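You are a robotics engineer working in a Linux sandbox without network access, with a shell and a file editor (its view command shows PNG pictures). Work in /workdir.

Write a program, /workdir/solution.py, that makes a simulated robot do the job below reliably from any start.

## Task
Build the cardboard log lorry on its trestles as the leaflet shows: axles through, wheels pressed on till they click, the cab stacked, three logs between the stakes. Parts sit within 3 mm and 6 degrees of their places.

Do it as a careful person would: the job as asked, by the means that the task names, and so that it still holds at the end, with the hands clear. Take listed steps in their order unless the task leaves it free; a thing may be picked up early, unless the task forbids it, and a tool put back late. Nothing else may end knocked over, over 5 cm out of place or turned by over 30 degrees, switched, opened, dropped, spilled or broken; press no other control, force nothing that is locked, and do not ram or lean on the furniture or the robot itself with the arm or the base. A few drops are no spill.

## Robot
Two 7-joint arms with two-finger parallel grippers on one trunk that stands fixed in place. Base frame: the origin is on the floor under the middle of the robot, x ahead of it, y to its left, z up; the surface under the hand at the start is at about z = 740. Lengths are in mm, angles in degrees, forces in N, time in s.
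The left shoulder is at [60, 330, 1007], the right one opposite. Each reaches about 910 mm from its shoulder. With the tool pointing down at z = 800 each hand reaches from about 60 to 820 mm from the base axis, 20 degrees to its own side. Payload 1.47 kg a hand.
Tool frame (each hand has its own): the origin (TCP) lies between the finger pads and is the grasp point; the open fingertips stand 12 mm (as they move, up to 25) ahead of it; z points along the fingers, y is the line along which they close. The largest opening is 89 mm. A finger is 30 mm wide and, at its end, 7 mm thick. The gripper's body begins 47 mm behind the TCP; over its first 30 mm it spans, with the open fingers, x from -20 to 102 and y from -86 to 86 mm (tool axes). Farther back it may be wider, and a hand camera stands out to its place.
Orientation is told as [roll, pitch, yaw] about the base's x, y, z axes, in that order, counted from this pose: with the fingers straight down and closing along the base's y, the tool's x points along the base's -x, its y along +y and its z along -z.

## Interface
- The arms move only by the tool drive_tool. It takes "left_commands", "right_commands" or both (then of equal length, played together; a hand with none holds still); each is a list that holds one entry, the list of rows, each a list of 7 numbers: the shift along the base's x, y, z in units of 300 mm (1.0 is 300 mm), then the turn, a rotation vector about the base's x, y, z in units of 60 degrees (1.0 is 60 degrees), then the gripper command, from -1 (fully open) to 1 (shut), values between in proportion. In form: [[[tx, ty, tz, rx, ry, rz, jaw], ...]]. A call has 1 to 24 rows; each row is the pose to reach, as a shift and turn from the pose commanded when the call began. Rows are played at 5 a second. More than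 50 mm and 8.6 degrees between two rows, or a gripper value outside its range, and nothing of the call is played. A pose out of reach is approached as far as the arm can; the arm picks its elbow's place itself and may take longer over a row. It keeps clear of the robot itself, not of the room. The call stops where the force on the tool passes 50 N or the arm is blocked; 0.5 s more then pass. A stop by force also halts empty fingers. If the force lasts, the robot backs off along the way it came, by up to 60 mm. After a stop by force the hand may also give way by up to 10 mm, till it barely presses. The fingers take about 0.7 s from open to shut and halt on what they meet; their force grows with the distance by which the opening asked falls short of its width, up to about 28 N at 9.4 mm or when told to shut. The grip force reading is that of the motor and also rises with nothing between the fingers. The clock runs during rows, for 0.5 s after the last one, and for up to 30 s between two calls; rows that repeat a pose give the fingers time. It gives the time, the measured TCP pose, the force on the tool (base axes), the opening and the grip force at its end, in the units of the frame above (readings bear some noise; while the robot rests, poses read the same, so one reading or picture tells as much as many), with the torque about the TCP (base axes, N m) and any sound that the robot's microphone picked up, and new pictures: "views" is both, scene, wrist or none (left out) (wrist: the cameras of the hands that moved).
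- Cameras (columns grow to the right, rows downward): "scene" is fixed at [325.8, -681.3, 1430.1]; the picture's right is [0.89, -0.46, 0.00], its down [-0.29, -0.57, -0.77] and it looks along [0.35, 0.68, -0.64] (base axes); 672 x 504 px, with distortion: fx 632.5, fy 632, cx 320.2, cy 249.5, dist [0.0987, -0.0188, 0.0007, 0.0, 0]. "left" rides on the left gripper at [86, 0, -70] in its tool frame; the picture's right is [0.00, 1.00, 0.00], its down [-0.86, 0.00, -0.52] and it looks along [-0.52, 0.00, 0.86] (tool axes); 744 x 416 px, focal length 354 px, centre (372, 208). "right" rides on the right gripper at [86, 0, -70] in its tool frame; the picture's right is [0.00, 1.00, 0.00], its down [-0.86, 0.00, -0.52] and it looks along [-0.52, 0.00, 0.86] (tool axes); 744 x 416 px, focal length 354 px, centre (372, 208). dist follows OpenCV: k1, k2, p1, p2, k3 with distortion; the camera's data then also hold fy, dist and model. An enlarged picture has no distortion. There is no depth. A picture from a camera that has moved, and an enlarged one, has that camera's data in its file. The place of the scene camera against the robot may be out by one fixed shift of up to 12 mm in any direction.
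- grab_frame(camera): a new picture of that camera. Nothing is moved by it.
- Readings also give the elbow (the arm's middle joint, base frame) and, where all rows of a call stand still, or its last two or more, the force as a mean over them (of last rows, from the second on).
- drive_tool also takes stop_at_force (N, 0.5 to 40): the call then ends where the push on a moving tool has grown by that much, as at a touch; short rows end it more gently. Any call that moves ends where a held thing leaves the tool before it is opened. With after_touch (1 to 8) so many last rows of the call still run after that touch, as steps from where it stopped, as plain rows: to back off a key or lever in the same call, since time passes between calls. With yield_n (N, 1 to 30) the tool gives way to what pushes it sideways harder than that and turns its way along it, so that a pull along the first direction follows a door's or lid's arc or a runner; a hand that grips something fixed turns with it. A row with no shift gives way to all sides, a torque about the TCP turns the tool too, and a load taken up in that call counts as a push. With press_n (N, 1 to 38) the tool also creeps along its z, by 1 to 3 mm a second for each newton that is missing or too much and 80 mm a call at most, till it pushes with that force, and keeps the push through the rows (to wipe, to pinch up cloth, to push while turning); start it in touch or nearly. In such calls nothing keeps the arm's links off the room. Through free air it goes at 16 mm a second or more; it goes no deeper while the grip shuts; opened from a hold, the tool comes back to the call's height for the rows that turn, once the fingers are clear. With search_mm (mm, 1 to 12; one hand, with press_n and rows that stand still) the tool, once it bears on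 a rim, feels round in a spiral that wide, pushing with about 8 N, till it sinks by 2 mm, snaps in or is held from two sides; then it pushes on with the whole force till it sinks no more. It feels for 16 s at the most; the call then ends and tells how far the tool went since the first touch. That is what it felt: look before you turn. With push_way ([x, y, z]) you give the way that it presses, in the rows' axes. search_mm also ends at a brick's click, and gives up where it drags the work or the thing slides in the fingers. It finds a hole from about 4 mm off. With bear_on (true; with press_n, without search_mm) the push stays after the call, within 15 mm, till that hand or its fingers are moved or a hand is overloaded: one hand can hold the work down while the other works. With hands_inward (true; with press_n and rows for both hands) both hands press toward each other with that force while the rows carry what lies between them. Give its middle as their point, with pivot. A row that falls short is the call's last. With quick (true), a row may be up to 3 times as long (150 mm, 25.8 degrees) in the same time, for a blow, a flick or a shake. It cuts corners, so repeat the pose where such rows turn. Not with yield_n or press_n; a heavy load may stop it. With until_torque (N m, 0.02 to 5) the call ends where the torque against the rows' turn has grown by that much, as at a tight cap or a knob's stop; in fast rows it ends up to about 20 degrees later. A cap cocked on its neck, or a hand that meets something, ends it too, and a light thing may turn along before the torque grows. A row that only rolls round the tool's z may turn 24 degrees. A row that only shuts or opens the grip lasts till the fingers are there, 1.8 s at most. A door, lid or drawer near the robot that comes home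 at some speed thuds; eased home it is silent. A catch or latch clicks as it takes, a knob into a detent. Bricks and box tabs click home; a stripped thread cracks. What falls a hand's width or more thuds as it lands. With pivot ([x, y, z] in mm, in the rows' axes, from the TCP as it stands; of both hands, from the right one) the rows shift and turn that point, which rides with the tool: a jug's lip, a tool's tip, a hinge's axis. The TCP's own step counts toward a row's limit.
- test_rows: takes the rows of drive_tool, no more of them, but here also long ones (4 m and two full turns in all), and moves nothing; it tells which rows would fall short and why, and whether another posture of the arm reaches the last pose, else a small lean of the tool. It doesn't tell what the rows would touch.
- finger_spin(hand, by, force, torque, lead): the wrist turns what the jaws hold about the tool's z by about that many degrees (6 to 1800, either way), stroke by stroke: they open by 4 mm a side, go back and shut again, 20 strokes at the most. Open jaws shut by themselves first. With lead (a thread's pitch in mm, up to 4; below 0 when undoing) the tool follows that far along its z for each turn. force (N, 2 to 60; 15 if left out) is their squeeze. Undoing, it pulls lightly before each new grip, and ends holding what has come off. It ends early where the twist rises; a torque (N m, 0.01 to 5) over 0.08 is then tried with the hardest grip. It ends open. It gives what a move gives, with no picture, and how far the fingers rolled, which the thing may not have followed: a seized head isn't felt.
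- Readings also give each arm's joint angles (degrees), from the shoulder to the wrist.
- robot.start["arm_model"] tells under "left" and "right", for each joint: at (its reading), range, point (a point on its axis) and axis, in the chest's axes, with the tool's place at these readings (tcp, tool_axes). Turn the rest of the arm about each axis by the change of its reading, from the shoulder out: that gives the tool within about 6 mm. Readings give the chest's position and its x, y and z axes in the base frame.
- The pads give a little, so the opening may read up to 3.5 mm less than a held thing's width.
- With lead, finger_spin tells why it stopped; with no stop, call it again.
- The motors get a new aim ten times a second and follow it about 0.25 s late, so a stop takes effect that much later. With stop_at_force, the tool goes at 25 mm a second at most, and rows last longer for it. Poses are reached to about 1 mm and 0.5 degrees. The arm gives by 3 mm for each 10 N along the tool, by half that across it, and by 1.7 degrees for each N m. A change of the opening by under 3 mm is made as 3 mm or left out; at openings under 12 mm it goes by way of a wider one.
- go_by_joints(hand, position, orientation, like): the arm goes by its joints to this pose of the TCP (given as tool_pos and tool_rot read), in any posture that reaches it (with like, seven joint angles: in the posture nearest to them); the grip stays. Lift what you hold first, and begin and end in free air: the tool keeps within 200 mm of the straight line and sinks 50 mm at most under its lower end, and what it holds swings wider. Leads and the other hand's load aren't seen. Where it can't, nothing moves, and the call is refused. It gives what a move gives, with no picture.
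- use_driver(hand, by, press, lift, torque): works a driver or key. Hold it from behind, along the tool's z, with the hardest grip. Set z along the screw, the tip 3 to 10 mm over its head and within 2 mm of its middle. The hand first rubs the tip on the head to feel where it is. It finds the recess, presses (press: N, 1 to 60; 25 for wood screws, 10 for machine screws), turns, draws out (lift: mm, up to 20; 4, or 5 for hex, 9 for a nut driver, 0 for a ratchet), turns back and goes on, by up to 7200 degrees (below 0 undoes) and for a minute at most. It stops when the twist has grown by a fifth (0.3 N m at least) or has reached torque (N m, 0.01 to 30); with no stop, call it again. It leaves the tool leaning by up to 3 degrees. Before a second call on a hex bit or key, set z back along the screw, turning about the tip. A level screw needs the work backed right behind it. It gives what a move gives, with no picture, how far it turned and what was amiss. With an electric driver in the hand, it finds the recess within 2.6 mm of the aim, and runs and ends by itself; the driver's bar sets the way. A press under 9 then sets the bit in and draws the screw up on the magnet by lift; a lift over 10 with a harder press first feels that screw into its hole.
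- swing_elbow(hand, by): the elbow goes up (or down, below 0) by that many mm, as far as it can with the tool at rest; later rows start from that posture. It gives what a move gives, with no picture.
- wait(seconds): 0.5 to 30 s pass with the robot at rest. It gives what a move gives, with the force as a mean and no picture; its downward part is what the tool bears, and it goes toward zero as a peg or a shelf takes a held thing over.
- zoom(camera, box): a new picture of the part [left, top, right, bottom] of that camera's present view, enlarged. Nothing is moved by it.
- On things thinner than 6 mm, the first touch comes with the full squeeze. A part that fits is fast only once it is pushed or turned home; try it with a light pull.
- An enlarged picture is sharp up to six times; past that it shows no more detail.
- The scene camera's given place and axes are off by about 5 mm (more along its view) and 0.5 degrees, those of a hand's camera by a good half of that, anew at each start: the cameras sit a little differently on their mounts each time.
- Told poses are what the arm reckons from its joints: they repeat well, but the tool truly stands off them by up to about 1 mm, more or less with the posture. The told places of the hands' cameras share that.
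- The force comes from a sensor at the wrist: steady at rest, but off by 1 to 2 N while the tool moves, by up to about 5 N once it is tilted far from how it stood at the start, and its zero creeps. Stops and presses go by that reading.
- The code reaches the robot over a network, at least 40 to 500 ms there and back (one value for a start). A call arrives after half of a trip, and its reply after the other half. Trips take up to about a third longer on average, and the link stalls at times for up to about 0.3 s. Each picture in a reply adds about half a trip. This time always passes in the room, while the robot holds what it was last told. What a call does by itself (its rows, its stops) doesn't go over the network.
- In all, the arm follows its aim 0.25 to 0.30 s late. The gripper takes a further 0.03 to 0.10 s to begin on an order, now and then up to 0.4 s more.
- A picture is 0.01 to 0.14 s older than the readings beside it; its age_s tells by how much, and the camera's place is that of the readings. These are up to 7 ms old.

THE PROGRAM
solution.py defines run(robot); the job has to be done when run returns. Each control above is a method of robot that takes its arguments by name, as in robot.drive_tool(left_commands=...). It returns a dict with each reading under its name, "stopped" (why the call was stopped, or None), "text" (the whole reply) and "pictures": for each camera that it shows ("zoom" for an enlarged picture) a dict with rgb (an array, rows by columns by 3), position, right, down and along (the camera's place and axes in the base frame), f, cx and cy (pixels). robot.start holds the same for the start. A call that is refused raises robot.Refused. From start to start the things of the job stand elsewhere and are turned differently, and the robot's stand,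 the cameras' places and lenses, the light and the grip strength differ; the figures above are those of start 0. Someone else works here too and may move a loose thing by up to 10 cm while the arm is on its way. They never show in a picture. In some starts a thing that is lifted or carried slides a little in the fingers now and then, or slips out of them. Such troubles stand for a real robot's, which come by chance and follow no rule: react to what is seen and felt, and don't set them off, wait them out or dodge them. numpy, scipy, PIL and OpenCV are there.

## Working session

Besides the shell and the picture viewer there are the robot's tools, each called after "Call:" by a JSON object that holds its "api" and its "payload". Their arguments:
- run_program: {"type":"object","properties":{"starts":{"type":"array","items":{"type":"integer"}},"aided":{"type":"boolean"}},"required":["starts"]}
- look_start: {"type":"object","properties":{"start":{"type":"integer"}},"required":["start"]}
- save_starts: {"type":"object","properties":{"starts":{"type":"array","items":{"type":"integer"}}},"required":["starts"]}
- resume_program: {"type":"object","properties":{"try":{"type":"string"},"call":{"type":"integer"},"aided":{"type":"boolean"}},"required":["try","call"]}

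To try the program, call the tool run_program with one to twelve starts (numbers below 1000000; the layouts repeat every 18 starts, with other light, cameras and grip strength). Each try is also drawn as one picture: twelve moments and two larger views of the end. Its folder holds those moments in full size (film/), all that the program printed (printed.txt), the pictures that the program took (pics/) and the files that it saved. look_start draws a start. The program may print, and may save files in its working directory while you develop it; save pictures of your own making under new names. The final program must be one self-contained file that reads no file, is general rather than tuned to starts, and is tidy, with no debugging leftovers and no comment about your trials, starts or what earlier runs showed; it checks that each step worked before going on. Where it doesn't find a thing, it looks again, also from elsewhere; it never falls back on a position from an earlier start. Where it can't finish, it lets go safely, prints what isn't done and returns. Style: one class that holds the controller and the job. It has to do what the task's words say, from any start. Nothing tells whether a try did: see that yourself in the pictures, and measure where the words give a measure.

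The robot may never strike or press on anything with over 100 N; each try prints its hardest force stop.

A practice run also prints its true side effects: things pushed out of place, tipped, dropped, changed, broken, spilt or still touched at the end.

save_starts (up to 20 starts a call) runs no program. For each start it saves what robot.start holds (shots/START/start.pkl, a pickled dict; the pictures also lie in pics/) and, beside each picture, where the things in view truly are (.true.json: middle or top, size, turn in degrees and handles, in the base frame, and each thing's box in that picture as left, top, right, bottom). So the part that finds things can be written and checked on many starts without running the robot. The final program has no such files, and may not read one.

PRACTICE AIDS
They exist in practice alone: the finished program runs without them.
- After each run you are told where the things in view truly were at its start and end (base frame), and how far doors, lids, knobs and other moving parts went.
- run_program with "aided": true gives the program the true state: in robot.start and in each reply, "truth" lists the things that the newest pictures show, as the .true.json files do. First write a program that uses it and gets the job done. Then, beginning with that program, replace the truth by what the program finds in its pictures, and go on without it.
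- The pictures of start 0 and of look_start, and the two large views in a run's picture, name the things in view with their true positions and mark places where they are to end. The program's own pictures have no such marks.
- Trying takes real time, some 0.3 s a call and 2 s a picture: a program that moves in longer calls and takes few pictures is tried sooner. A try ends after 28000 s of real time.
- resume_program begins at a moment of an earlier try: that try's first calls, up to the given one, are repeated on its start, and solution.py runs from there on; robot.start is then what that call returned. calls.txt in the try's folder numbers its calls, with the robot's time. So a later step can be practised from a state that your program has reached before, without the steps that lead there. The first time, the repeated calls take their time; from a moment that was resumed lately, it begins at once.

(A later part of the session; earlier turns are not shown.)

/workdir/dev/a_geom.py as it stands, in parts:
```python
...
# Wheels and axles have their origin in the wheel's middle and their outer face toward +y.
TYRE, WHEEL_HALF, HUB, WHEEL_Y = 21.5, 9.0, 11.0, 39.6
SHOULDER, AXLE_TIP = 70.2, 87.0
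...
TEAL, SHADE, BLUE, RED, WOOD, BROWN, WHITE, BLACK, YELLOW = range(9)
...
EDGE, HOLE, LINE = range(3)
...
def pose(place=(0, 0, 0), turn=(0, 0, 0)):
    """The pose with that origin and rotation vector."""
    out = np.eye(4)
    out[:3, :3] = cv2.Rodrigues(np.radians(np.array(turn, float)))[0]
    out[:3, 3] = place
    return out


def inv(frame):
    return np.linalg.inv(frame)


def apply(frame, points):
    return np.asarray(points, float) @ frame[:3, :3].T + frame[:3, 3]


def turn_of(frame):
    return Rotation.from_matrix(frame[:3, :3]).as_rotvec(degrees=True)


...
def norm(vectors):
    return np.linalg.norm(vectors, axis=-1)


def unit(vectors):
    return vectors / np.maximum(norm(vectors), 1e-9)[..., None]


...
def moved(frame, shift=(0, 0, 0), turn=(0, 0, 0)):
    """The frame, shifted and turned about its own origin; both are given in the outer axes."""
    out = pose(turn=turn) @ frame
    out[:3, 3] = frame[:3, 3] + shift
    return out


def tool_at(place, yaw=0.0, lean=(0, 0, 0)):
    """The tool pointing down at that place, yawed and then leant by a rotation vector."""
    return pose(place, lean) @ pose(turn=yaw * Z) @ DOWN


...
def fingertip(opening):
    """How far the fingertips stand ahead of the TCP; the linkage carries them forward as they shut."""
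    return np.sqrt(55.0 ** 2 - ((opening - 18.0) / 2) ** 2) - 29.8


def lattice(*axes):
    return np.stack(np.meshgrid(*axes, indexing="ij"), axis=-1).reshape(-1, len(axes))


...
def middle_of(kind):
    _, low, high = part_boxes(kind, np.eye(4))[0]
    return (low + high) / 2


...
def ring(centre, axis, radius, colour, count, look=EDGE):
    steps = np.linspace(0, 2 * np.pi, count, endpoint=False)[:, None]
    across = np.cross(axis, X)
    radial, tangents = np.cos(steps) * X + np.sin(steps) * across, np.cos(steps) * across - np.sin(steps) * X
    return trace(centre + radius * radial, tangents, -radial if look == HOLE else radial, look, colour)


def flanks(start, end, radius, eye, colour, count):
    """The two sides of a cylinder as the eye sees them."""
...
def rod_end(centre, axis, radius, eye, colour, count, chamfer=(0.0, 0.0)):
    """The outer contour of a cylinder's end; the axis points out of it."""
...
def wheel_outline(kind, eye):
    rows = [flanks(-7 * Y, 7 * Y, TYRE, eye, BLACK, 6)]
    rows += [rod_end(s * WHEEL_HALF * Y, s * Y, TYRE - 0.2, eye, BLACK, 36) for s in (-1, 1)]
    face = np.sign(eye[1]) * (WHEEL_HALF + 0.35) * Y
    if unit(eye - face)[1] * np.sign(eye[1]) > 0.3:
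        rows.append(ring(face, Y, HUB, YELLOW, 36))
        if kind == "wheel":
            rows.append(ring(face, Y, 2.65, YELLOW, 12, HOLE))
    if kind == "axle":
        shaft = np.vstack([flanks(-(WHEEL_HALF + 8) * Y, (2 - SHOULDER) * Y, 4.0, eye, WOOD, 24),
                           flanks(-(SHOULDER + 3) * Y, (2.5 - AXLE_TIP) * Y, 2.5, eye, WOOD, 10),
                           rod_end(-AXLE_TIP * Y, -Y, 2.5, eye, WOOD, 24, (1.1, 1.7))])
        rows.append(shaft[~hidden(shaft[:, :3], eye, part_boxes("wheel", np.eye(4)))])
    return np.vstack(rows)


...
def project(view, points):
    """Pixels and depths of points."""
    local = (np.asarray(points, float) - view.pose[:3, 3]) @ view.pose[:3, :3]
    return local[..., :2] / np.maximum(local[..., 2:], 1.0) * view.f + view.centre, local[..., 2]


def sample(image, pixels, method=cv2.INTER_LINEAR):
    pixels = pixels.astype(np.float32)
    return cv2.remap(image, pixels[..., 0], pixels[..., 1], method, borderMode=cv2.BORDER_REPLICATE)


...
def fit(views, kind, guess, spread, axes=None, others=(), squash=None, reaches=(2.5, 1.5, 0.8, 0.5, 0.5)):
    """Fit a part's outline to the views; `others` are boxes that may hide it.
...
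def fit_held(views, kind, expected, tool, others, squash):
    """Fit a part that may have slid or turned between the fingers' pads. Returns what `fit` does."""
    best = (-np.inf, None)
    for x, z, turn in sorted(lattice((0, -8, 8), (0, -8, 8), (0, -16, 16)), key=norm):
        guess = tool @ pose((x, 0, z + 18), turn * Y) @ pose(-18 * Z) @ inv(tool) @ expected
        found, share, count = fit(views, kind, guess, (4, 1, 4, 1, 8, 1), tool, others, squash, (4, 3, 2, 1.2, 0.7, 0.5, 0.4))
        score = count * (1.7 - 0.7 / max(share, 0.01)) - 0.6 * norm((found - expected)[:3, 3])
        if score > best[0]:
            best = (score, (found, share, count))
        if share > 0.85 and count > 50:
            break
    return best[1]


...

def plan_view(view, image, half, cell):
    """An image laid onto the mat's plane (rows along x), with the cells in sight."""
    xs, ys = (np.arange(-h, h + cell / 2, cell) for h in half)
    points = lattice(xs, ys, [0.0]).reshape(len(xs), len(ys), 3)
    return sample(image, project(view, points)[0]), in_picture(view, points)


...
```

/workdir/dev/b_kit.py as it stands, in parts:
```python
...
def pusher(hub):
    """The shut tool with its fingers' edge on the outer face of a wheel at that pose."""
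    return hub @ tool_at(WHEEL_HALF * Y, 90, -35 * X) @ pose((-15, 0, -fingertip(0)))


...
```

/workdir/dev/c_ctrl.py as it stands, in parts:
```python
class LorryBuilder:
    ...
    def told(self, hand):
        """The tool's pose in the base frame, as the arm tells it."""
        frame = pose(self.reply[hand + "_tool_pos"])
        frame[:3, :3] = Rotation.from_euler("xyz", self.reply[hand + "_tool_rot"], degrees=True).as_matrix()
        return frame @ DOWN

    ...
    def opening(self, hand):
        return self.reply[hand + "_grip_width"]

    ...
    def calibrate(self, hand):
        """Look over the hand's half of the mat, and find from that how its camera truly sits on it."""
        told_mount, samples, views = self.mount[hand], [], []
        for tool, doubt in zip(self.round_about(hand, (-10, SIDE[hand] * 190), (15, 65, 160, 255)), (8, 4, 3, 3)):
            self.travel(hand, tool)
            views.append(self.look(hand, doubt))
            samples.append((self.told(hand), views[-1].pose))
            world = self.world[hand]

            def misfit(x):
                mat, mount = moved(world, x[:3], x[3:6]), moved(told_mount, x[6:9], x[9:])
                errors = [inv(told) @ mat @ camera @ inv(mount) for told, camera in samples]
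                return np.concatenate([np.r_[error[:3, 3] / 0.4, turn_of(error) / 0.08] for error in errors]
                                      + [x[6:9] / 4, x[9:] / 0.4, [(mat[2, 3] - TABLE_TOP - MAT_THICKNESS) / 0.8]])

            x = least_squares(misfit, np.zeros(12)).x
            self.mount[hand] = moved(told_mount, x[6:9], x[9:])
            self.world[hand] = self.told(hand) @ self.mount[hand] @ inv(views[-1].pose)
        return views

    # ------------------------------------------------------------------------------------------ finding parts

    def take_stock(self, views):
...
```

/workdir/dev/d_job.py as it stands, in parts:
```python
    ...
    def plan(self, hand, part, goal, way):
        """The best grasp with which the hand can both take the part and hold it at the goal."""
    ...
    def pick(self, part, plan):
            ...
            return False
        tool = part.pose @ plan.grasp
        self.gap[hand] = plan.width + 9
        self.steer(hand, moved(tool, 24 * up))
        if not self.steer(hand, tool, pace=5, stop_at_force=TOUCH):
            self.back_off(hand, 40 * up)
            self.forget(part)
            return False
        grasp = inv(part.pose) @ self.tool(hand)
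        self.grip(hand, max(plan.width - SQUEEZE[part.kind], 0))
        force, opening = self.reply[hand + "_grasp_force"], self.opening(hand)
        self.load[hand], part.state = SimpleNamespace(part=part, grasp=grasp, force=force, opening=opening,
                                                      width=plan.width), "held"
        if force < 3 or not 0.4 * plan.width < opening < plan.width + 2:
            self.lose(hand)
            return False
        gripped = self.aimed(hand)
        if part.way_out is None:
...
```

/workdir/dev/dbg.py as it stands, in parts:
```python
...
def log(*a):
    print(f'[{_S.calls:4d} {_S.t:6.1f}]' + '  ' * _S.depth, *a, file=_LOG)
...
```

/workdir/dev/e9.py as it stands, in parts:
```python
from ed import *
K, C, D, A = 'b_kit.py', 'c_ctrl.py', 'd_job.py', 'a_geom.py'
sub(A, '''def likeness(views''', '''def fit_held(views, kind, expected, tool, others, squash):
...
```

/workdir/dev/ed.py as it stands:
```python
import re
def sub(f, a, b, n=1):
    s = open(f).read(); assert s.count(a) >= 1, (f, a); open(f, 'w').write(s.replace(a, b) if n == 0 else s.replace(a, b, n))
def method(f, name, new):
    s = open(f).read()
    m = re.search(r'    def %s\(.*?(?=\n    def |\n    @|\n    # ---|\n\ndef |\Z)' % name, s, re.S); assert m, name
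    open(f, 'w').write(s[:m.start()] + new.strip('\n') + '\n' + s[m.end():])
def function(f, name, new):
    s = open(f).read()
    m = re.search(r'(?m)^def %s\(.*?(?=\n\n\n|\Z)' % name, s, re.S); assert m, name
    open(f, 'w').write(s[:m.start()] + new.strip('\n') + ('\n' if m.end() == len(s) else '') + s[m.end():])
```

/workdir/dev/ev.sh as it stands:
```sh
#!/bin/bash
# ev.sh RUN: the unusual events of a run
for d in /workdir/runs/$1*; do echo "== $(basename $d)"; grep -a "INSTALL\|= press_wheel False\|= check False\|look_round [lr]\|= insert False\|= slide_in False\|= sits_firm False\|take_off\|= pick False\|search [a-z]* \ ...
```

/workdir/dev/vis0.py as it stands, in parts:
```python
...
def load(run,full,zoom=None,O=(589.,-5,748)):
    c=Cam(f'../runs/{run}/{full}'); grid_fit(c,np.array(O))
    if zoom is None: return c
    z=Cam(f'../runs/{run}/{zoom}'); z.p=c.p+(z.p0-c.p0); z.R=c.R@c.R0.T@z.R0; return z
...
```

```bash
cd /workdir/dev; W=900 ./ev.sh 019
```

```text
== 019_start19

18 # front axle: 18 set_aside bonnet[ 130.9 -103. -0.4] | 25 put_back right | 
90 # front wheel: 145 = slide_in False | 151 Traceback (most recent call last): | 

== 019_start21

18 # front axle: 18 set_aside bonnet[ 53.2 -82.6 -0.3] | 25 put_back right | 30 set_aside window[ 121.1 -215. -0.4] | 37 put_back right | 

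== 019_start26

18 # front axle: 18 set_aside bonnet[118.8 -95.1 -0.4] | 25 put_back right | 
59 # rear axle: 89 look_round left [86.96 39.01 23.17] | 100 = look_round list4 | 
263 # stake 1: 273 = insert False | 273 put_back right | 277 = lay_down False | 282 search stake [ 23.83 9.16 177.99] | 282 look_round left [23.83 9.16] | 293 = look_round list4 | 304 = insert False | 304 put_back right | 309 search stake [ 20.96 12.29 177.4 ] | 309 look_round left [20.96 12.29] | 318 = look_round list4 | 330 = insert False | 330 put_back right | 334 = lay_down False | 338 = lay_down False | 340 heard: thud | 341 search stake [ 20.29 11.11 177.13] | 341 look_round left [20.29 11.11] | 350 = look_round list4 | 362 = insert False | 362 put_back right | 367 search stake [ 24.91 8.23 177.18] | 367 look_round left [24.91 8.23] | 378 = look_round list4 | 390 = insert False | 390 put_back right | 395 search stake [ 24.19 9.18 176.87] | 395 look_round left [24.19 9.18] | 406 = look_round list4 | 418 = insert False | 418 put_back right | 423 search stake [ 24.67 9.18 177.92] | 42

== 019_start27

18 # front axle: 18 set_aside bonnet[ 86. -99.9 -0.4] | 25 put_back right | 
60 # rear axle: 89 look_round left [86.39 39.29 23.22] | 95 = look_round list2 | 
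258 # stake 1: 269 = insert False | 269 put_back right | 274 search stake [ 28.98 20.28 177.27] | 274 look_round left [28.98 20.28] | 284 = look_round list3 | 296 = insert False | 296 put_back right | 301 search stake [ 26.92 18.59 177.44] | 301 look_round left [26.92 18.59] | 311 = look_round list3 | 
336 # stake 2: 346 = insert False | 346 put_back right | 351 search stake [ 65.46 -5.8 136.4 ] | 351 look_round right [40. -5.8] | 357 = look_round list2 | 
406 # stake 4: 416 = insert False | 416 put_back right | 421 search stake [ 88.14 -30.67 137.49] | 421 look_round right [ 40. -30.67] | 431 = look_round list3 | 441 = insert False | 441 put_back right | 446 search stake [ 89.05 -29.91 137.54] | 446 look_round right [ 40. -29.91] | 456 = look_round list3 | 466 = insert False | 466 put_back right | 471 search stake [ 87.32 -30. 137.5 ] | 471 look_round right [ 40. -30.] | 481 = look_round list3 | 491 = insert False | 491 put_back right | 496 search stake [ 86.18 -30.95 137.82] | 496 look_round right [ 40. -30.95] | 506 = look_round list3 | 516 = insert False | 516 put_back right | 520 = lay_down False | 525 search stake [ 88.26 -31.05 137.65] | 525 look_round right [ 40. -31.05] | 535 = look_round list3 | 545 = insert False | 545 put_back right | 550 search stake [ 90.97 -38.26 138.19] | 550 look_round right [ 40. -38.26] | 560 = look_roun

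== 019_start28

18 # front axle: 18 set_aside bonnet[ 82. -234.9 -0.1] | 25 put_back right | 
228 # roof: 236 = insert False | 236 put_back right | 238 search roof [ -61.9 -223.31 153.27] | 238 look_round right [ -60. -223.31] | 247 = look_round list4 | 

== 019_start34

78 # front wheel: 127 = slide_in False | 
350 # stake 4: 392 = slide_in False | 
```

```bash
cd /workdir/dev && cat > rg.sh <<'EOF'
#!/bin/bash
# rg.sh RUN FROM TO [grep pattern]: log lines between two call numbers
awk -v a=$2 -v b=$3 '{s=$0; sub(/^\[ */,"",s); split(s,p," "); if (p[1]+0>=a && p[1]+0<=b) print}' /workdir/runs/$1/log.txt | grep -a "${4:-.}" | sed 's/^\[ *\([0-9]*\) *[0-9.]*\]/\1/; s/ cpu [0-9.]*//; s/  */ /g; s/\[ /[/g; s/ \]/]/g; s/stopped in row.*the force on the tool changed.*/FSTOP/' | cut -c1-${W:-150}
EOF
chmod +x rg.sh; ./rg.sh 019_start26 263 273 ">\|pick s\|fit"; ./rg.sh 019_start27 412 416 ">\|pick s\|fit"; ./rg.sh 019_start28 228 236 ">\|pick r\|fit"
```

```text
263 fit#38 roof at [-27.04 0.94 86.66] d [0.17 0.02 -0.73] r [0.1 -0.17 -0.47] q 0.91 n 214
263 pick stake[-52. -124.9 25.2] plan(right 0.1 w6 room 12.8 pick y-100 l0 put y-90 l0)
264 >R4 [-53.39 -124.3 102.76] y-100 l0 err [-1.53 0.79 -0.33] F [-0.6 0.41 0.7] w 29.5 g 0.0 j7 -22 el 1238 
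266 fit#39 stake at [-51.83 -125.25 25.19] d [0.2 -0.32 -0.03] r [-0.07 -0.13 -0.01] q 0.79 n 46
267 >R1 [-50.81 -126.15 85.4] y-100 l1 err [0.94 -0.79 0.34] F [-0.1 -0.2 0.5] w 14.8 g 0.1 j7 -21 el 1232 
268 >R5 [-51.9 -125.73 60.8] y-100 l1 err [0.86 -1.17 0.08] F [0.1 -0.2 0.4] w 14.8 g 0.1 j7 -19 el 1222 4.0 
269 >R1 [-51.7 -125.74 61.2] y-100 l0 err [1.06 -1.17 0.48] F [0.5 -0.1 0.6] w 6.1 g 26.8 j7 -19 el 1223 
270 >R4 [-51.43 -125.85 79.3] y-100 l0 err [1.33 -1.28 0.58] F [-0. -0.3 0.4] w 6.1 g 27.4 j7 -20 el 1232 
271 >R10 [23.23 8.77 177.89] y-91 l1 err [-5.88 -14.77 60.47] F [0.2 -0.4 0.6] w 6.1 g 27.1 j7 -23 el 1125 
272 >R4 [23.14 10.37 178.09] y-91 l1 err [-5.97 -13.17 60.67] F [0.1 -0.1 0.4] w 6.1 g 27.2 j7 -22 el 1114 
273 >R4 [23.83 9.16 177.99] y-91 l1 err [-5.28 -14.37 60.57] F [-0.1 -0.2 0.5] w 6.1 g 27.2 j7 -22 el 1108 
412 >R1 [-96.3 -169.08 60.73] y90 l0 err [0.31 -0.61 0.34] F [0.39 -1. 0.7] w 5.5 g 26.9 j7 157 el 1091 
413 >R4 [-96.68 -168.78 79.13] y90 l0 err [-0.07 -0.31 0.74] F [0.09 -1. 0.6] w 5.5 g 27.4 j7 157 el 1100 
414 >R10 [86.85 -29.76 137.4] y99 l1 err [-9.22 -7.2 20.44] F [0.09 -1. 0.5] w 5.5 g 26.9 j7 130 el 1081 
415 >R3 [88.14 -30.67 137.29] y99 l1 err [-7.92 -8.11 20.34] F [0.09 -0.8 0.5] w 5.5 g 27.2 j7 130 el 1080 
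416 >R3 [88.14 -30.67 137.49] y99 l1 err [-7.92 -8.11 20.54] F [0.19 -1. 0.7] w 5.5 g 27.1 j7 130 el 1080 
228 fit#29 window at [-27.3 0.24 66.68] d [-0.07 0.03 -0.37] r [0.3 0.19 -0.58] q 0.93 n 195
228 pick roof[-69.9 -269.8 8.1] plan(right 0.6 w44 room 7.3 pick y-90 l1 put y-90 l0)
229 >R8 [-69.08 -269.62 76.66] y-90 l1 err [0.06 -0.18 -0.34] F [0.5 -0.2 0.2] w 88.5 g 0.1 j7 -94 el 1269 
231 fit#30 roof at [-69.86 -270.06 8.06] d [0.04 -0.22 -0.07] r [0.71 -0.47 -0.05] q 1.00 n 118
232 >R1 [-68.79 -270.19 58.] y-90 l0 err [0.64 -0.37 -0.53] F [0.3 -0.7 0.4] w 52.4 g 0.0 j7 -96 el 1263 
233 >R5 [-69.81 -269.51 34.3] y-90 l0 err [0.54 0.11 -0.42] F [0.3 0. 0.5] w 52.4 g 0.1 j7 -99 el 1254 4.0 
234 >R1 [-69.81 -269.41 34.5] y-90 l0 err [0.54 0.21 -0.22] F [0.2 0. 0.7] w 44.1 g 22.0 j7 -99 el 1254 
235 >R4 [-69.89 -269.4 51.8] y-90 l0 err [0.45 0.22 -0.92] F [0.5 0. -0.1] w 44.1 g 22.1 j7 -96 el 1262 
236 >R11 [-61.9 -223.31 153.27] y-90 l0 err [-34.55 -224.22 19.37] F [0.6 -0.3 0.4] w 38.8 g 0.2 j7 -83 el 1282 stopped in row 5 (right hand): the hel
```

```bash
cd /workdir/dev && W=125 ./rg.sh 019_start19 100 151 ">R\|fit\|>L" | sed 's/ j7.*el [0-9]*//; s/ y-[89][0-9] l4[0-9]//' | awk 'NR<18 || NR%2==0 || /fit/'
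```

```text
100 >R8 [-37.02 -86.6 36.62] err [0.11 0.24 0.14] F [0. 0.3 0.2] w 43.2 g 26.8 4.0 
101 >L17 [-169.55 7.17 185.19] y-30 l12 err [0.63 0.09 -0.07] F [0.4 0.2 -0.3] w 88.3 g 0.1 
105 fit#13 held wheel at [-37.38 -67.77 23.89] d [0.95 0.29 -0.31] r [0.02 1.84 -0.15] q 0.52 n 65 0.7s
105 fit#14 chassis at [25.4 -0.29 -0.12] d [0.05 -0.27 -0.12] r [-0.01 -0. 0.01] q 0.95 n 312
106 >L24 [23.43 7.38 185.73] y145 l8 err [0.56 -0.67 0.16] F [0.6 -0.5 0.1] w 88.3 g 0.0 
107 >L9 [94.84 8.7 185.7] y-150 l12 err [0.01 0.07 0.24] F [0.1 -0.4 -0.3] w 88.3 g 0.1 
111 fit#15 held wheel at [-36.22 -68.13 24.76] d [1.3 1.4 -1.18] r [-0.76 1.28 0.41] q 0.61 n 72 0.8s
111 fit#16 chassis at [25.39 -0.32 -0.1] d [-0.01 -0.03 -0.1] r [-0.02 0.02 -0.] q 0.97 n 369
113 fit#17 axle at [-36.56 40.84 23.5] d [-0.26 1.59 0.38] r [-0.2 -0. -0.14] q 0.80 n 33
114 >L17 [-36.23 90.34 69.63] y89 l35 err [-0.18 0.14 -0.11] F [0.3 -0.4 -0.1] w 0.0 g 19.7 
115 >L8 [-35.66 85.39 34.54] y89 l35 err [0.43 -0.81 -0.21] F [-0.1 0. 0.3] w 0.0 g 19.6 4.0 
116 >L3 [-36.29 77.19 34.85] y89 l35 err [0.33 -0.32 -0.15] F [-0.2 0. -0.3] w 0.0 g 19.4 4.0 
117 >R1 [-38.18 -82.09 36.58] err [0.45 0.35 0.61] F [-0. 0. -0.1] w 43.2 g 26.8 4.0 
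118 >R1 [-38.77 -79.69 36.39] err [0.28 -0.14 0.77] F [0.3 -0. 0.1] w 43.2 g 26.8 4.0 
119 >R1 [-39.57 -76.48 36.4] err [-0.62 -0.18 0.85] F [0.1 -0.1 0.2] w 43.2 g 26.4 4.0 
120 >R7 [-38.65 -70.09 36.31] err [-0.1 -1.88 0.79] F [-0.11 -4.2 0.29] w 43.2 g 27.5 8.0 
121 >R3 [-38.17 -76.39 36.19] err [0.45 0.82 0.71] F [-0.09 1.2 1.9] w 43.2 g 27.3 
122 >R8 [-38.16 -76.09 36.19] err [0.38 -7.89 1.88] F [-0.39 0.49 3.5] w 43.2 g 26.7 8.0 FSTOP
124 >R8 [-38.25 -71.49 36.5] err [0.3 -3.28 -0.21] F [0.09 -4.31 3.99] w 43.2 g 27.1 8.0 
126 >R8 [-38.86 -75.98 36.] err [-1.52 -7.77 0.48] F [-2.1 -0.5 4.6] w 43.2 g 26.8 8.0 FSTOP
128 >R8 [-37.95 -72.19 36.3] err [1.79 -3.99 0.79] F [-2.2 -5.72 9.99] w 43.2 g 26.9 8.0 
130 >R9 [-38.06 -74.69 35.9] err [-1. -6.48 1.87] F [-0.3 -0.3 1.5] w 43.2 g 27.2 8.0 FSTOP
132 >R9 [-39.15 -70.09 36.81] err [0.89 -1.89 -0.19] F [-0.11 -4.2 0.09] w 43.2 g 26.4 8.0 
134 >R9 [-36.45 -69.69 36.71] err [0.62 -1.47 -0.29] F [-0.11 -4.2 -0.01] w 43.2 g 26.5 8.0 
136 >R9 [-38.35 -71.59 36.1] err [1.68 -3.4 2.08] F [1.1 -0.51 2.3] w 43.2 g 27.3 8.0 FSTOP
138 >R8 [-39.76 -74.08 36.1] err [-1.21 -5.89 2.69] F [-0.3 -0.5 1.4] w 43.2 g 26.5 8.0 FSTOP
140 >R9 [-37.95 -69.69 37.61] err [0.6 -1.48 -0.01] F [0.09 -3.2 -0.01] w 43.2 g 27.3 8.0 
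142 >R9 [-34.75 -70.3 36.2] err [1.7 -2.08 0.69] F [-0.61 -4.71 3.19] w 43.2 g 27.2 8.0 
144 >R9 [-39.65 -71.28 36.21] err [1. -3.1 0.69] F [-0.2 -3.61 4.49] w 43.2 g 26.9 8.0 
146 >R2 [-40.79 -85.08 35.98] err [0.01 1.89 0.53] F [-0.49 3.19 4.71] w 43.2 g 27.1 
151 fit#18 held wheel at [-39.71 -68. 23.63] d [0.27 -0.28 -0.09] r [0.15 0.55 -0.09] q 0.55 n 68 0.9s
151 fit#19 chassis at [25.26 -0.17 -0.09] d [-0.13 0.15 -0.09] r [-0.04 0.01 -0.25] q 0.98 n 363
151 fit#20 axle at [-36.51 41.27 23.48] d [0. 0. 0.] r [0. 0. -0.] q 0.00 n 0
```

```bash
cd /workdir/runs && grep -ah "held wheel\|held axle" 019*/log.txt | sed 's/.*fit#[0-9]* held //; s/  */ /g; s/\[ /[/g; s/ \]/]/g' | sort | cut -c1-110; python -c "
import cv2,numpy as np,glob
cv2.imwrite('/tmp/m2.jpg',np.vstack([cv2.imread('019_start19/f013_wheel.jpg'),cv2.imread('019_start19/f015_wheel.jpg')]))"
```

```text
axle at [-35.41 127.08 22.27] d [0.23 -1.25 0.99] r [0.07 -0.6 0.55] q 0.82 n 216 1.2s
axle at [-36.16 128.46 23.13] d [-0.7 -0.53 0.24] r [0.43 -0.34 0.09] q 0.69 n 180 1.3s
axle at [-36.67 128.69 23.14] d [-0.13 -0.28 0.72] r [0.03 -0.22 -0.13] q 0.85 n 194 0.1s
axle at [-36.75 128.23 23.02] d [-0.22 0.07 -0.24] r [0.39 -0.17 -0.3] q 0.83 n 211 1.3s
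axle at [-36.96 129.17 23.36] d [0.31 -0.57 -0.23] r [0.68 -0.48 -0.29] q 0.80 n 180 1.5s
axle at [-37.28 128.6 22.8] d [0.29 0.44 0.31] r [0.04 -0.22 -0.2] q 0.82 n 192 1.3s
axle at [84.73 129.37 23.22] d [0.53 0.22 0.63] r [0.13 -0.4 -0.34] q 0.78 n 176 1.1s
axle at [85.12 128.8 22.73] d [0.56 0.26 1.01] r [0.01 -0.44 0.13] q 0.83 n 189 1.2s
axle at [85.31 129.95 22.21] d [-1.52 0.65 1.43] r [0.52 -1.17 -0.7] q 0.76 n 177 1.4s
axle at [85.94 128.5 22.71] d [0.2 -0.18 0.97] r [0.24 -0.42 -0.18] q 0.81 n 193 1.2s
axle at [87.25 131.02 22.95] d [-0.23 -0.93 0.33] r [-0.29 -0.47 0.5] q 0.69 n 181 1.1s
axle at [87.87 129.41 23.36] d [0.85 -0.06 0.08] r [-0.31 -0.73 -0.08] q 0.78 n 187 1.4s
wheel at [-36.22 -68.13 24.76] d [1.3 1.4 -1.18] r [-0.76 1.28 0.41] q 0.61 n 72 0.8s
wheel at [-36.58 -65.85 24.22] d [1.02 1.86 -0.67] r [-0.85 1.94 0.37] q 0.68 n 79 0.7s
wheel at [-36.69 -69.3 23.21] d [0.31 0.54 -0.54] r [-0.62 1.94 0.54] q 0.63 n 77 0.7s
wheel at [-36.77 -67.47 21.37] d [-0.78 0.54 1.34] r [-0.11 0.72 -0.11] q 0.61 n 46 0.7s
wheel at [-37.31 -67.21 23.86] d [0.75 0.52 -0.52] r [0.19 0.88 -0.35] q 0.62 n 77 0.9s
wheel at [-37.38 -67.77 23.89] d [0.95 0.29 -0.31] r [0.02 1.84 -0.15] q 0.52 n 65 0.7s
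wheel at [-37.65 -67.61 23.63] d [0.49 0.55 -0.36] r [-0.39 0.6 0.36] q 0.54 n 67 0.8s
wheel at [-38.71 -66.55 23.33] d [1.27 -0.39 -0.24] r [0.28 1.65 -0.17] q 0.68 n 85 0.8s
wheel at [-38.98 -66.57 22.3] d [-0.48 0.04 0.14] r [0.08 -0.39 -0.05] q 0.61 n 76 0.9s
wheel at [-39.71 -68. 23.63] d [0.27 -0.28 -0.09] r [0.15 0.55 -0.09] q 0.55 n 68 0.9s
wheel at [86.18 -66.47 21.76] d [0.27 -0.44 1.2] r [-0.16 0.99 0.35] q 0.72 n 55 0.8s
wheel at [86.55 -69.91 23.1] d [0.76 0.63 -0.05] r [-0.17 1.5 0.03] q 0.68 n 84 0.9s
wheel at [86.59 -66.33 22.89] d [0.86 0.73 0.44] r [-0.31 1.15 0.12] q 0.59 n 45 0.8s
wheel at [86.87 -65.97 22.9] d [0.87 0.45 0.65] r [-0.02 1.49 -0.11] q 0.61 n 46 0.7s
wheel at [87.37 -69.07 22.97] d [-0.05 -0.07 0.3] r [0.25 0.62 -0.23] q 0.60 n 75 0.9s
```

View /tmp/m2.jpg

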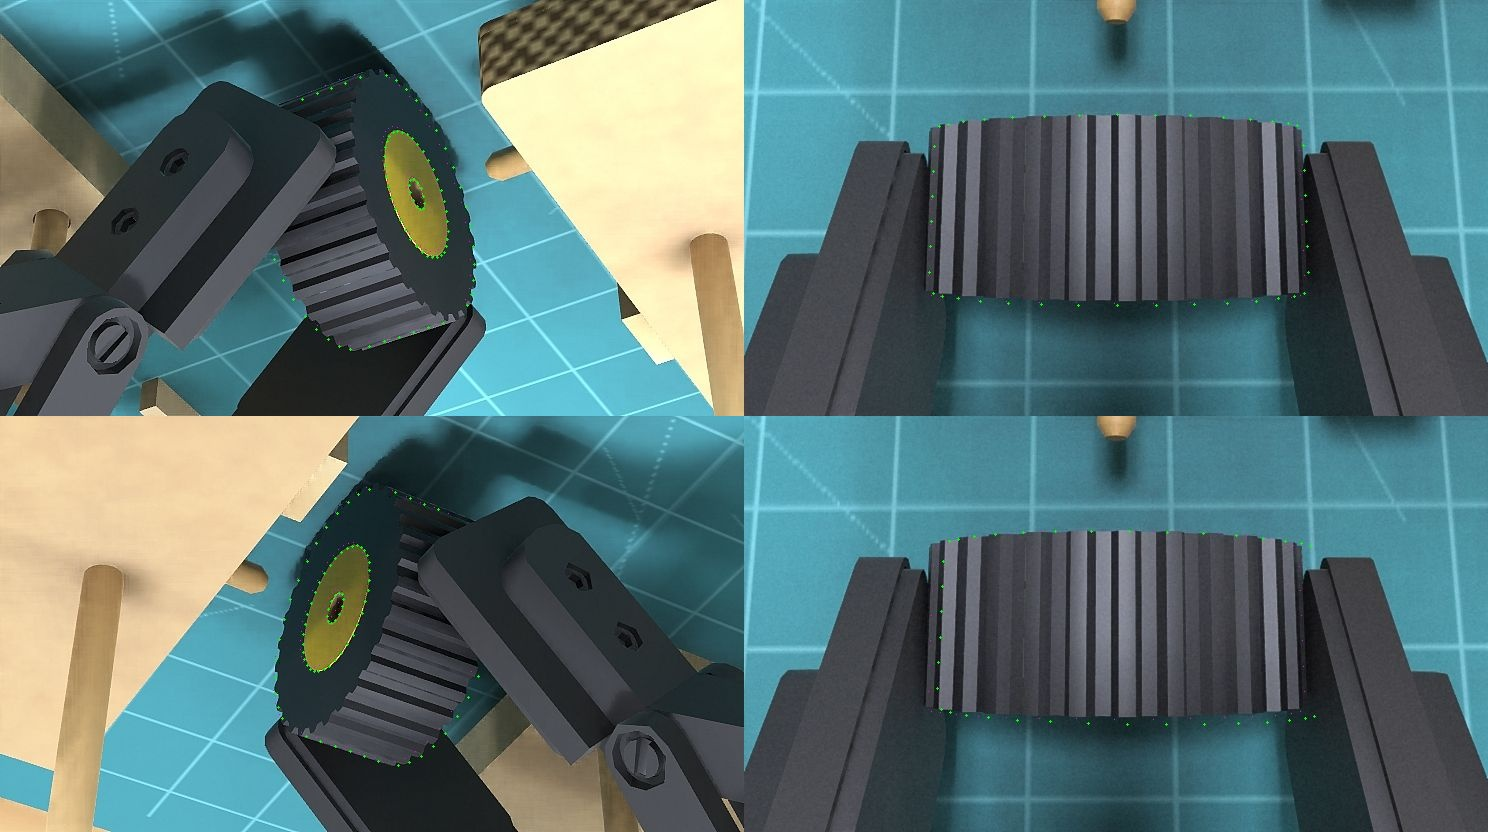

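```bash
cd /workdir/dev && cat > t_wheel.py <<'EOF'
import pickle,glob,sys,numpy as np
np.set_printoptions(precision=2,suppress=True,linewidth=200)
exec(open('a_geom.py').read()); exec(open('b_kit.py').read())
D=[]
for f in sorted(glob.glob('../runs/019*/held*.pkl')):
    d=pickle.load(open(f,'rb'))
    if d[1]=='wheel':
        for v in d[0]: v.rgb=v.rgb.astype(np.float32)
        D.append((f[8:],)+d)
P=dict(rim=21.3,flank=21.5,hw=9.0,face=9.35,hub=11.0,hole=2.65)
def wheel_outline(kind, eye):
    rows=[flanks(-7*Y,7*Y,P['flank'],eye,BLACK,6)]
    rows+=[rod_end(s*P['hw']*Y,s*Y,P['rim'],eye,BLACK,72) for s in(-1,1)]
    face=np.sign(eye[1])*P['face']*Y
    if unit(eye-face)[1]*np.sign(eye[1])>0.2:
        rows.append(ring(face,Y,P['hub'],YELLOW,36)); rows.append(ring(face,Y,P['hole'],YELLOW,12,HOLE))
    return np.vstack(rows)
def total():
    t=0
    for name,vs,kind,exp,tool,oth,sq,out in D:
        r=fit(vs,kind,exp,(1,.5,1,1,2,1),tool,oth,None,(2,1.2,.7,.5,.4,.3)); t+=r[2]
    return t
if __name__=='__main__':
    best=total(); print(len(D),best)
    for it in range(2):
        for k in ('hw','face','rim','flank','hub','hole'):
            v0=P[k]; res=[]
            for d in (-.9,-.6,-.3,0,.3,.6): P[k]=v0+d; res.append((total(),v0+d))
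            P[k]=max(res)[1]; print(k,[(round(b,2),a) for a,b in res])
    for name,vs,kind,exp,tool,oth,sq,out in D:
        r=fit(vs,kind,exp,(4,1,4,1,8,1),tool,oth,None,(3,2,1.2,.7,.5,.4)); print(name,(r[0]-exp)[:3,3],turn_of(r[0]@inv(exp)),'%.2f %d'%r[1:])
EOF
python t_wheel.py
```

```text
15 1160
hw [(8.1, 1217), (8.4, 1216), (8.7, 1376), (9.0, 1160), (9.3, 1112), (9.6, 1075)]
face [(8.45, 1310), (8.75, 1400), (9.05, 1476), (9.35, 1376), (9.65, 1325), (9.95, 1209)]
rim [(20.4, 1258), (20.7, 1300), (21.0, 1406), (21.3, 1476), (21.6, 1529), (21.9, 1558)]
flank [(20.6, 1472), (20.9, 1487), (21.2, 1539), (21.5, 1558), (21.8, 1508), (22.1, 1511)]
hub [(10.1, 1224), (10.4, 1297), (10.7, 1421), (11.0, 1558), (11.3, 1475), (11.6, 1351)]
hole [(1.75, 1488), (2.05, 1474), (2.35, 1527), (2.65, 1558), (2.95, 1522), (3.25, 1463)]
hw [(7.8, 1108), (8.1, 1231), (8.4, 1273), (8.7, 1558), (9.0, 1166), (9.3, 996)]
face [(8.15, 1291), (8.45, 1378), (8.75, 1527), (9.05, 1558), (9.35, 1417), (9.65, 1290)]
rim [(21.0, 1406), (21.3, 1476), (21.6, 1529), (21.9, 1558), (22.2, 1478), (22.5, 1355)]
flank [(20.6, 1472), (20.9, 1487), (21.2, 1539), (21.5, 1558), (21.8, 1508), (22.1, 1511)]
hub [(10.1, 1224), (10.4, 1297), (10.7, 1421), (11.0, 1558), (11.3, 1475), (11.6, 1351)]
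hole [(1.75, 1488), (2.05, 1474), (2.35, 1527), (2.65, 1558), (2.95, 1522), (3.25, 1463)]
019_start19/held013.pkl [0.15 0.63 0.69] [ 1.77 -0.05  0.01] 0.65 117
019_start19/held015.pkl [1.47 0.32 1.43] [ 0.91 -0.34  0.03] 0.58 99
019_start19/held018.pkl [-0.29  0.41  0.14] [0.33 0.   0.83] 0.53 90
019_start21/held014.pkl [0.72 0.35 0.61] [ 0.7  -0.15 -0.31] 0.66 118
019_start21/held018.pkl [0.13 1.12 0.41] [ 1.94 -0.05 -0.12] 0.63 113
019_start26/held015.pkl [0.4  0.26 0.45] [ 0.97 -0.09 -0.05] 0.63 112
019_start26/held017.pkl [-0.   -0.34 -0.4 ] [-1.57  0.01 -0.07] 0.53 67
019_start26/held021.pkl [0.24 1.07 0.44] [ 2.16 -0.05 -0.41] 0.66 117
019_start27/held015.pkl [ 0.19 -0.19 -0.17] [ 0.95 -0.03 -0.23] 0.62 113
019_start27/held019.pkl [ 0.43  0.89 -0.12] [ 1.17 -0.08 -0.23] 0.64 107
019_start28/held013.pkl [1.47 0.18 0.55] [ 0.98 -0.31 -0.31] 0.66 113
019_start28/held017.pkl [0.77 0.52 0.1 ] [ 2.2  -0.2  -0.27] 0.66 114
019_start34/held012.pkl [0.09 0.81 0.71] [ 1.1  -0.03 -0.03] 0.71 127
019_start34/held015.pkl [ 0.09 -0.02 -0.5 ] [ 0.03  0.01 -0.37] 0.62 110
019_start34/held019.pkl [ 0.14  0.32 -0.47] [ 1.07 -0.03  0.22] 0.65 117
```

```bash
cd /workdir/dev && cat > t_mid.py <<'EOF'
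import pickle,glob,sys,numpy as np
np.set_printoptions(precision=2,suppress=True,linewidth=200)
exec(open('a_geom.py').read()); exec(open('b_kit.py').read())
for run in sorted(glob.glob('../runs/%s*'%sys.argv[1])):
    o=[]
    for f in sorted(glob.glob(run+'/held*.pkl')):
        vs,kind,exp,tool,oth,sq,out=pickle.load(open(f,'rb'))
        T=inv(tool)@out[0]
        p=apply(T,[{'stake':(0,18,0)}.get(kind,middle_of(kind))])[0]
        p2=apply(T,[(0,-18,0)])[0]
        h='L' if norm(vs[0].pose[:3,3]-tool[:3,3])<130 else 'R'
        o.append('%s%s %.1f(%.2f)'%(h,kind[:2],p[1],out[1]))
    print(run[8:],' '.join(o))
EOF
python t_mid.py 019
```

```text
019_start19 Lax -0.2(0.69) Lax -0.0(0.81) Rwh 0.1(0.52) Rwh 1.2(0.61) Rwh 1.0(0.55)
019_start21 Lax 0.1(0.85) Lax 0.1(0.83) Rwh -0.5(0.62) Rwh 0.4(0.61) Rbo -0.2(0.66) Rwi -0.1(0.81) Rro -0.1(0.78) Rst 0.0(0.88) Rst -0.3(0.83) Rst 0.4(0.87) Rst -0.3(0.87) Llo 0.1(0.87) Llo 0.2(0.63) Llo 0.2(0.85) Llo 0.2(0.86) Llo 0.1(0.76) Llo 0.2(0.89)
019_start26 Lax -0.8(0.83) Lax -0.7(0.69) Rwh 0.4(0.54) Rwh 0.3(0.61) Rwh 0.2(0.59) Rbo -0.0(0.89) Rwi -0.1(0.83) Rro -0.1(0.84)
019_start27 Lax 0.2(0.80) Lax 0.1(0.78) Rwh 0.4(0.63) Rwh -0.1(0.72) Rbo -0.2(0.88) Rwi -0.2(0.71) Rro -0.2(0.90) Rst 0.2(0.81) Rst -0.4(0.78) Rst -0.6(0.84)
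019_start28 Lax -0.1(0.82) Lax 0.0(0.76) Rwh 1.2(0.68) Rwh 0.6(0.68) Rbo 0.3(0.68) Rwi 0.5(0.81) Rro 0.5(0.71) Rst 0.5(0.85) Rst 0.4(0.83) Rst 0.4(0.84) Rst 0.5(0.89) Llo -0.2(0.86) Llo -0.1(0.73) Llo -0.1(0.92) Llo -0.1(0.84) Llo -0.1(0.86) Llo -0.1(0.87)
019_start34 Lax -0.6(0.82) Lax -0.6(0.78) Rwh -0.2(0.68) Rwh -0.2(0.61) Rwh -0.3(0.60) Rbo -0.2(0.64) Rwi 0.0(0.79) Rro -0.0(0.98) Rst 0.5(0.84) Rst 0.6(0.85) Rst 0.4(0.86) Rst 0.3(0.77) Rst 0.1(0.83) Llo -0.8(0.83) Llo -0.8(0.73) Llo -0.7(0.85) Llo -0.7(0.80) Llo -0.8(0.80) Llo -0.8(0.87)
```

```bash
cd /workdir/dev && cat > e10.py <<'EOF'
from ed import *
K, C, D, A = 'b_kit.py', 'c_ctrl.py', 'd_job.py', 'a_geom.py'
sub(A, "TYRE, WHEEL_HALF, HUB, WHEEL_Y = 21.5, 9.0, 11.0, 39.6", "TYRE, WHEEL_HALF, HUB, HUB_FACE, WHEEL_Y = 21.9, 8.7, 11.0, 9.05, 39.6")
sub(A, "flanks(-7 * Y, 7 * Y, TYRE, eye, BLACK, 6)]", "flanks(-7 * Y, 7 * Y, TYRE - 0.4, eye, BLACK, 4)]")
sub(A, "TYRE - 0.2, eye, BLACK, 36)", "TYRE, eye, BLACK, 48)")
sub(A, "(WHEEL_HALF + 0.35) * Y", "HUB_FACE * Y")
sub(A, "np.sign(eye[1]) > 0.3:", "np.sign(eye[1]) > 0.22:")
sub(A, "(4, 1, 4, 1, 8, 1), tool", "(4, 0.15, 4, 0.4, 8, 0.4), tool")
sub(K, '''    """The shut tool with its fingers' edge on the outer face of a wheel at that pose."""
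    return hub @ tool_at(WHEEL_HALF * Y,''', '''    """The shut tool with its fingers' rounded edge on the outer face of a wheel at that pose."""
    return hub @ tool_at((HUB_FACE - 1) * Y,''')
sub(A, '''def plan_view(view''', '''def jaw_middle(views, mount, opening):
    """Where on the tool's y axis a camera with that mount sees the middle between the fingers."""
    across = np.arange(-70, 70.01, 0.1)
    points = lattice([15], across, fingertip(opening) - np.arange(4, 10)).reshape(len(across), -1, 3)
    pixels = project(SimpleNamespace(pose=mount, f=views[0].f, centre=views[0].centre), points)[0]
    light = np.median([sample(view.rgb[..., 1], pixels).mean(axis=1) for view in views], axis=0)
    slope = gaussian_filter1d(np.minimum(light, 100), 3, order=1)
    mirrored = np.convolve(slope, slope)[len(across) - 61:len(across) + 60]
    return (mirrored.argmin() - 60) * 0.05


def plan_view(view''')
sub(C, '''            self.world[hand] = self.told(hand) @ self.mount[hand] @ inv(views[-1].pose)
        return views
''', '''            self.world[hand] = self.told(hand) @ self.mount[hand] @ inv(views[-1].pose)
        self.mount[hand] = moved(self.mount[hand], -jaw_middle(views, self.mount[hand], self.opening(hand)) * Y)
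        self.world[hand] = self.told(hand) @ self.mount[hand] @ inv(views[-1].pose)
        return views
''')
sub(D, '''        grasp = inv(part.pose) @ self.tool(hand)
''', '''        astray = inv(tool) @ self.tool(hand)                           # closing, the pads take out the rest of it
        grasp = plan.grasp @ pose(astray[:3, 3] * [1, 0, 1], turn_of(astray) * Y)
''')
EOF
python e10.py && cat > t_jaw.py <<'EOF'
import pickle,glob,sys,json,numpy as np
exec(open('a_geom.py').read()); exec(open('b_kit.py').read())
for run in sorted(glob.glob('../runs/019*')):
    st=pickle.load(open(run+'/state_front_axle.pkl','rb'))[1]
    o=[]
    for h in ('left','right'):
        fs=[f for f in sorted(glob.glob(run+'/pics/*_%s.png'%h)) if '/000' not in f][:4]
        vs=[]
        for f in fs:
            j=json.load(open(f[:-3]+'json'))
            vs.append(SimpleNamespace(rgb=cv2.imread(f)[...,::-1].astype(np.float32),f=j['f'],centre=np.array([j['cx'],j['cy']])))
        o.append('%s %.2f %s'%(h,jaw_middle(vs,st['mount'][h],88.8),[round(jaw_middle([v],st['mount'][h],88.8),2) for v in vs]))
    print(run[8:],o)
EOF
python t_jaw.py | sed 's/np.float64//g'
```

```text
019_start19 ['left 0.00 [(0.0), (0.1), (0.0), (0.0)]', 'right -0.30 [(-0.3), (-0.4), (-0.35), (1.65)]']
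019_start21 ['left 0.25 [(0.2), (0.3), (0.25), (0.25)]', 'right 0.00 [(1.9), (-0.15), (-0.1), (0.55)]']
019_start26 ['left -0.75 [(-0.75), (-0.65), (-0.7), (-0.65)]', 'right -0.10 [(1.15), (-0.1), (-0.05), (-0.1)]']
019_start27 ['left 0.25 [(0.0), (0.3), (0.3), (0.2)]', 'right -0.20 [(-0.15), (-0.2), (-0.25), (-0.2)]']
019_start28 ['left 0.00 [(0.0), (0.0), (0.0), (-1.05)]', 'right 0.35 [(0.4), (0.25), (0.3), (0.35)]']
019_start34 ['left -0.65 [(-0.65), (-0.6), (-0.65), (-0.65)]', 'right 0.00 [(1.3), (-0.1), (-0.1), (-0.3)]']
```

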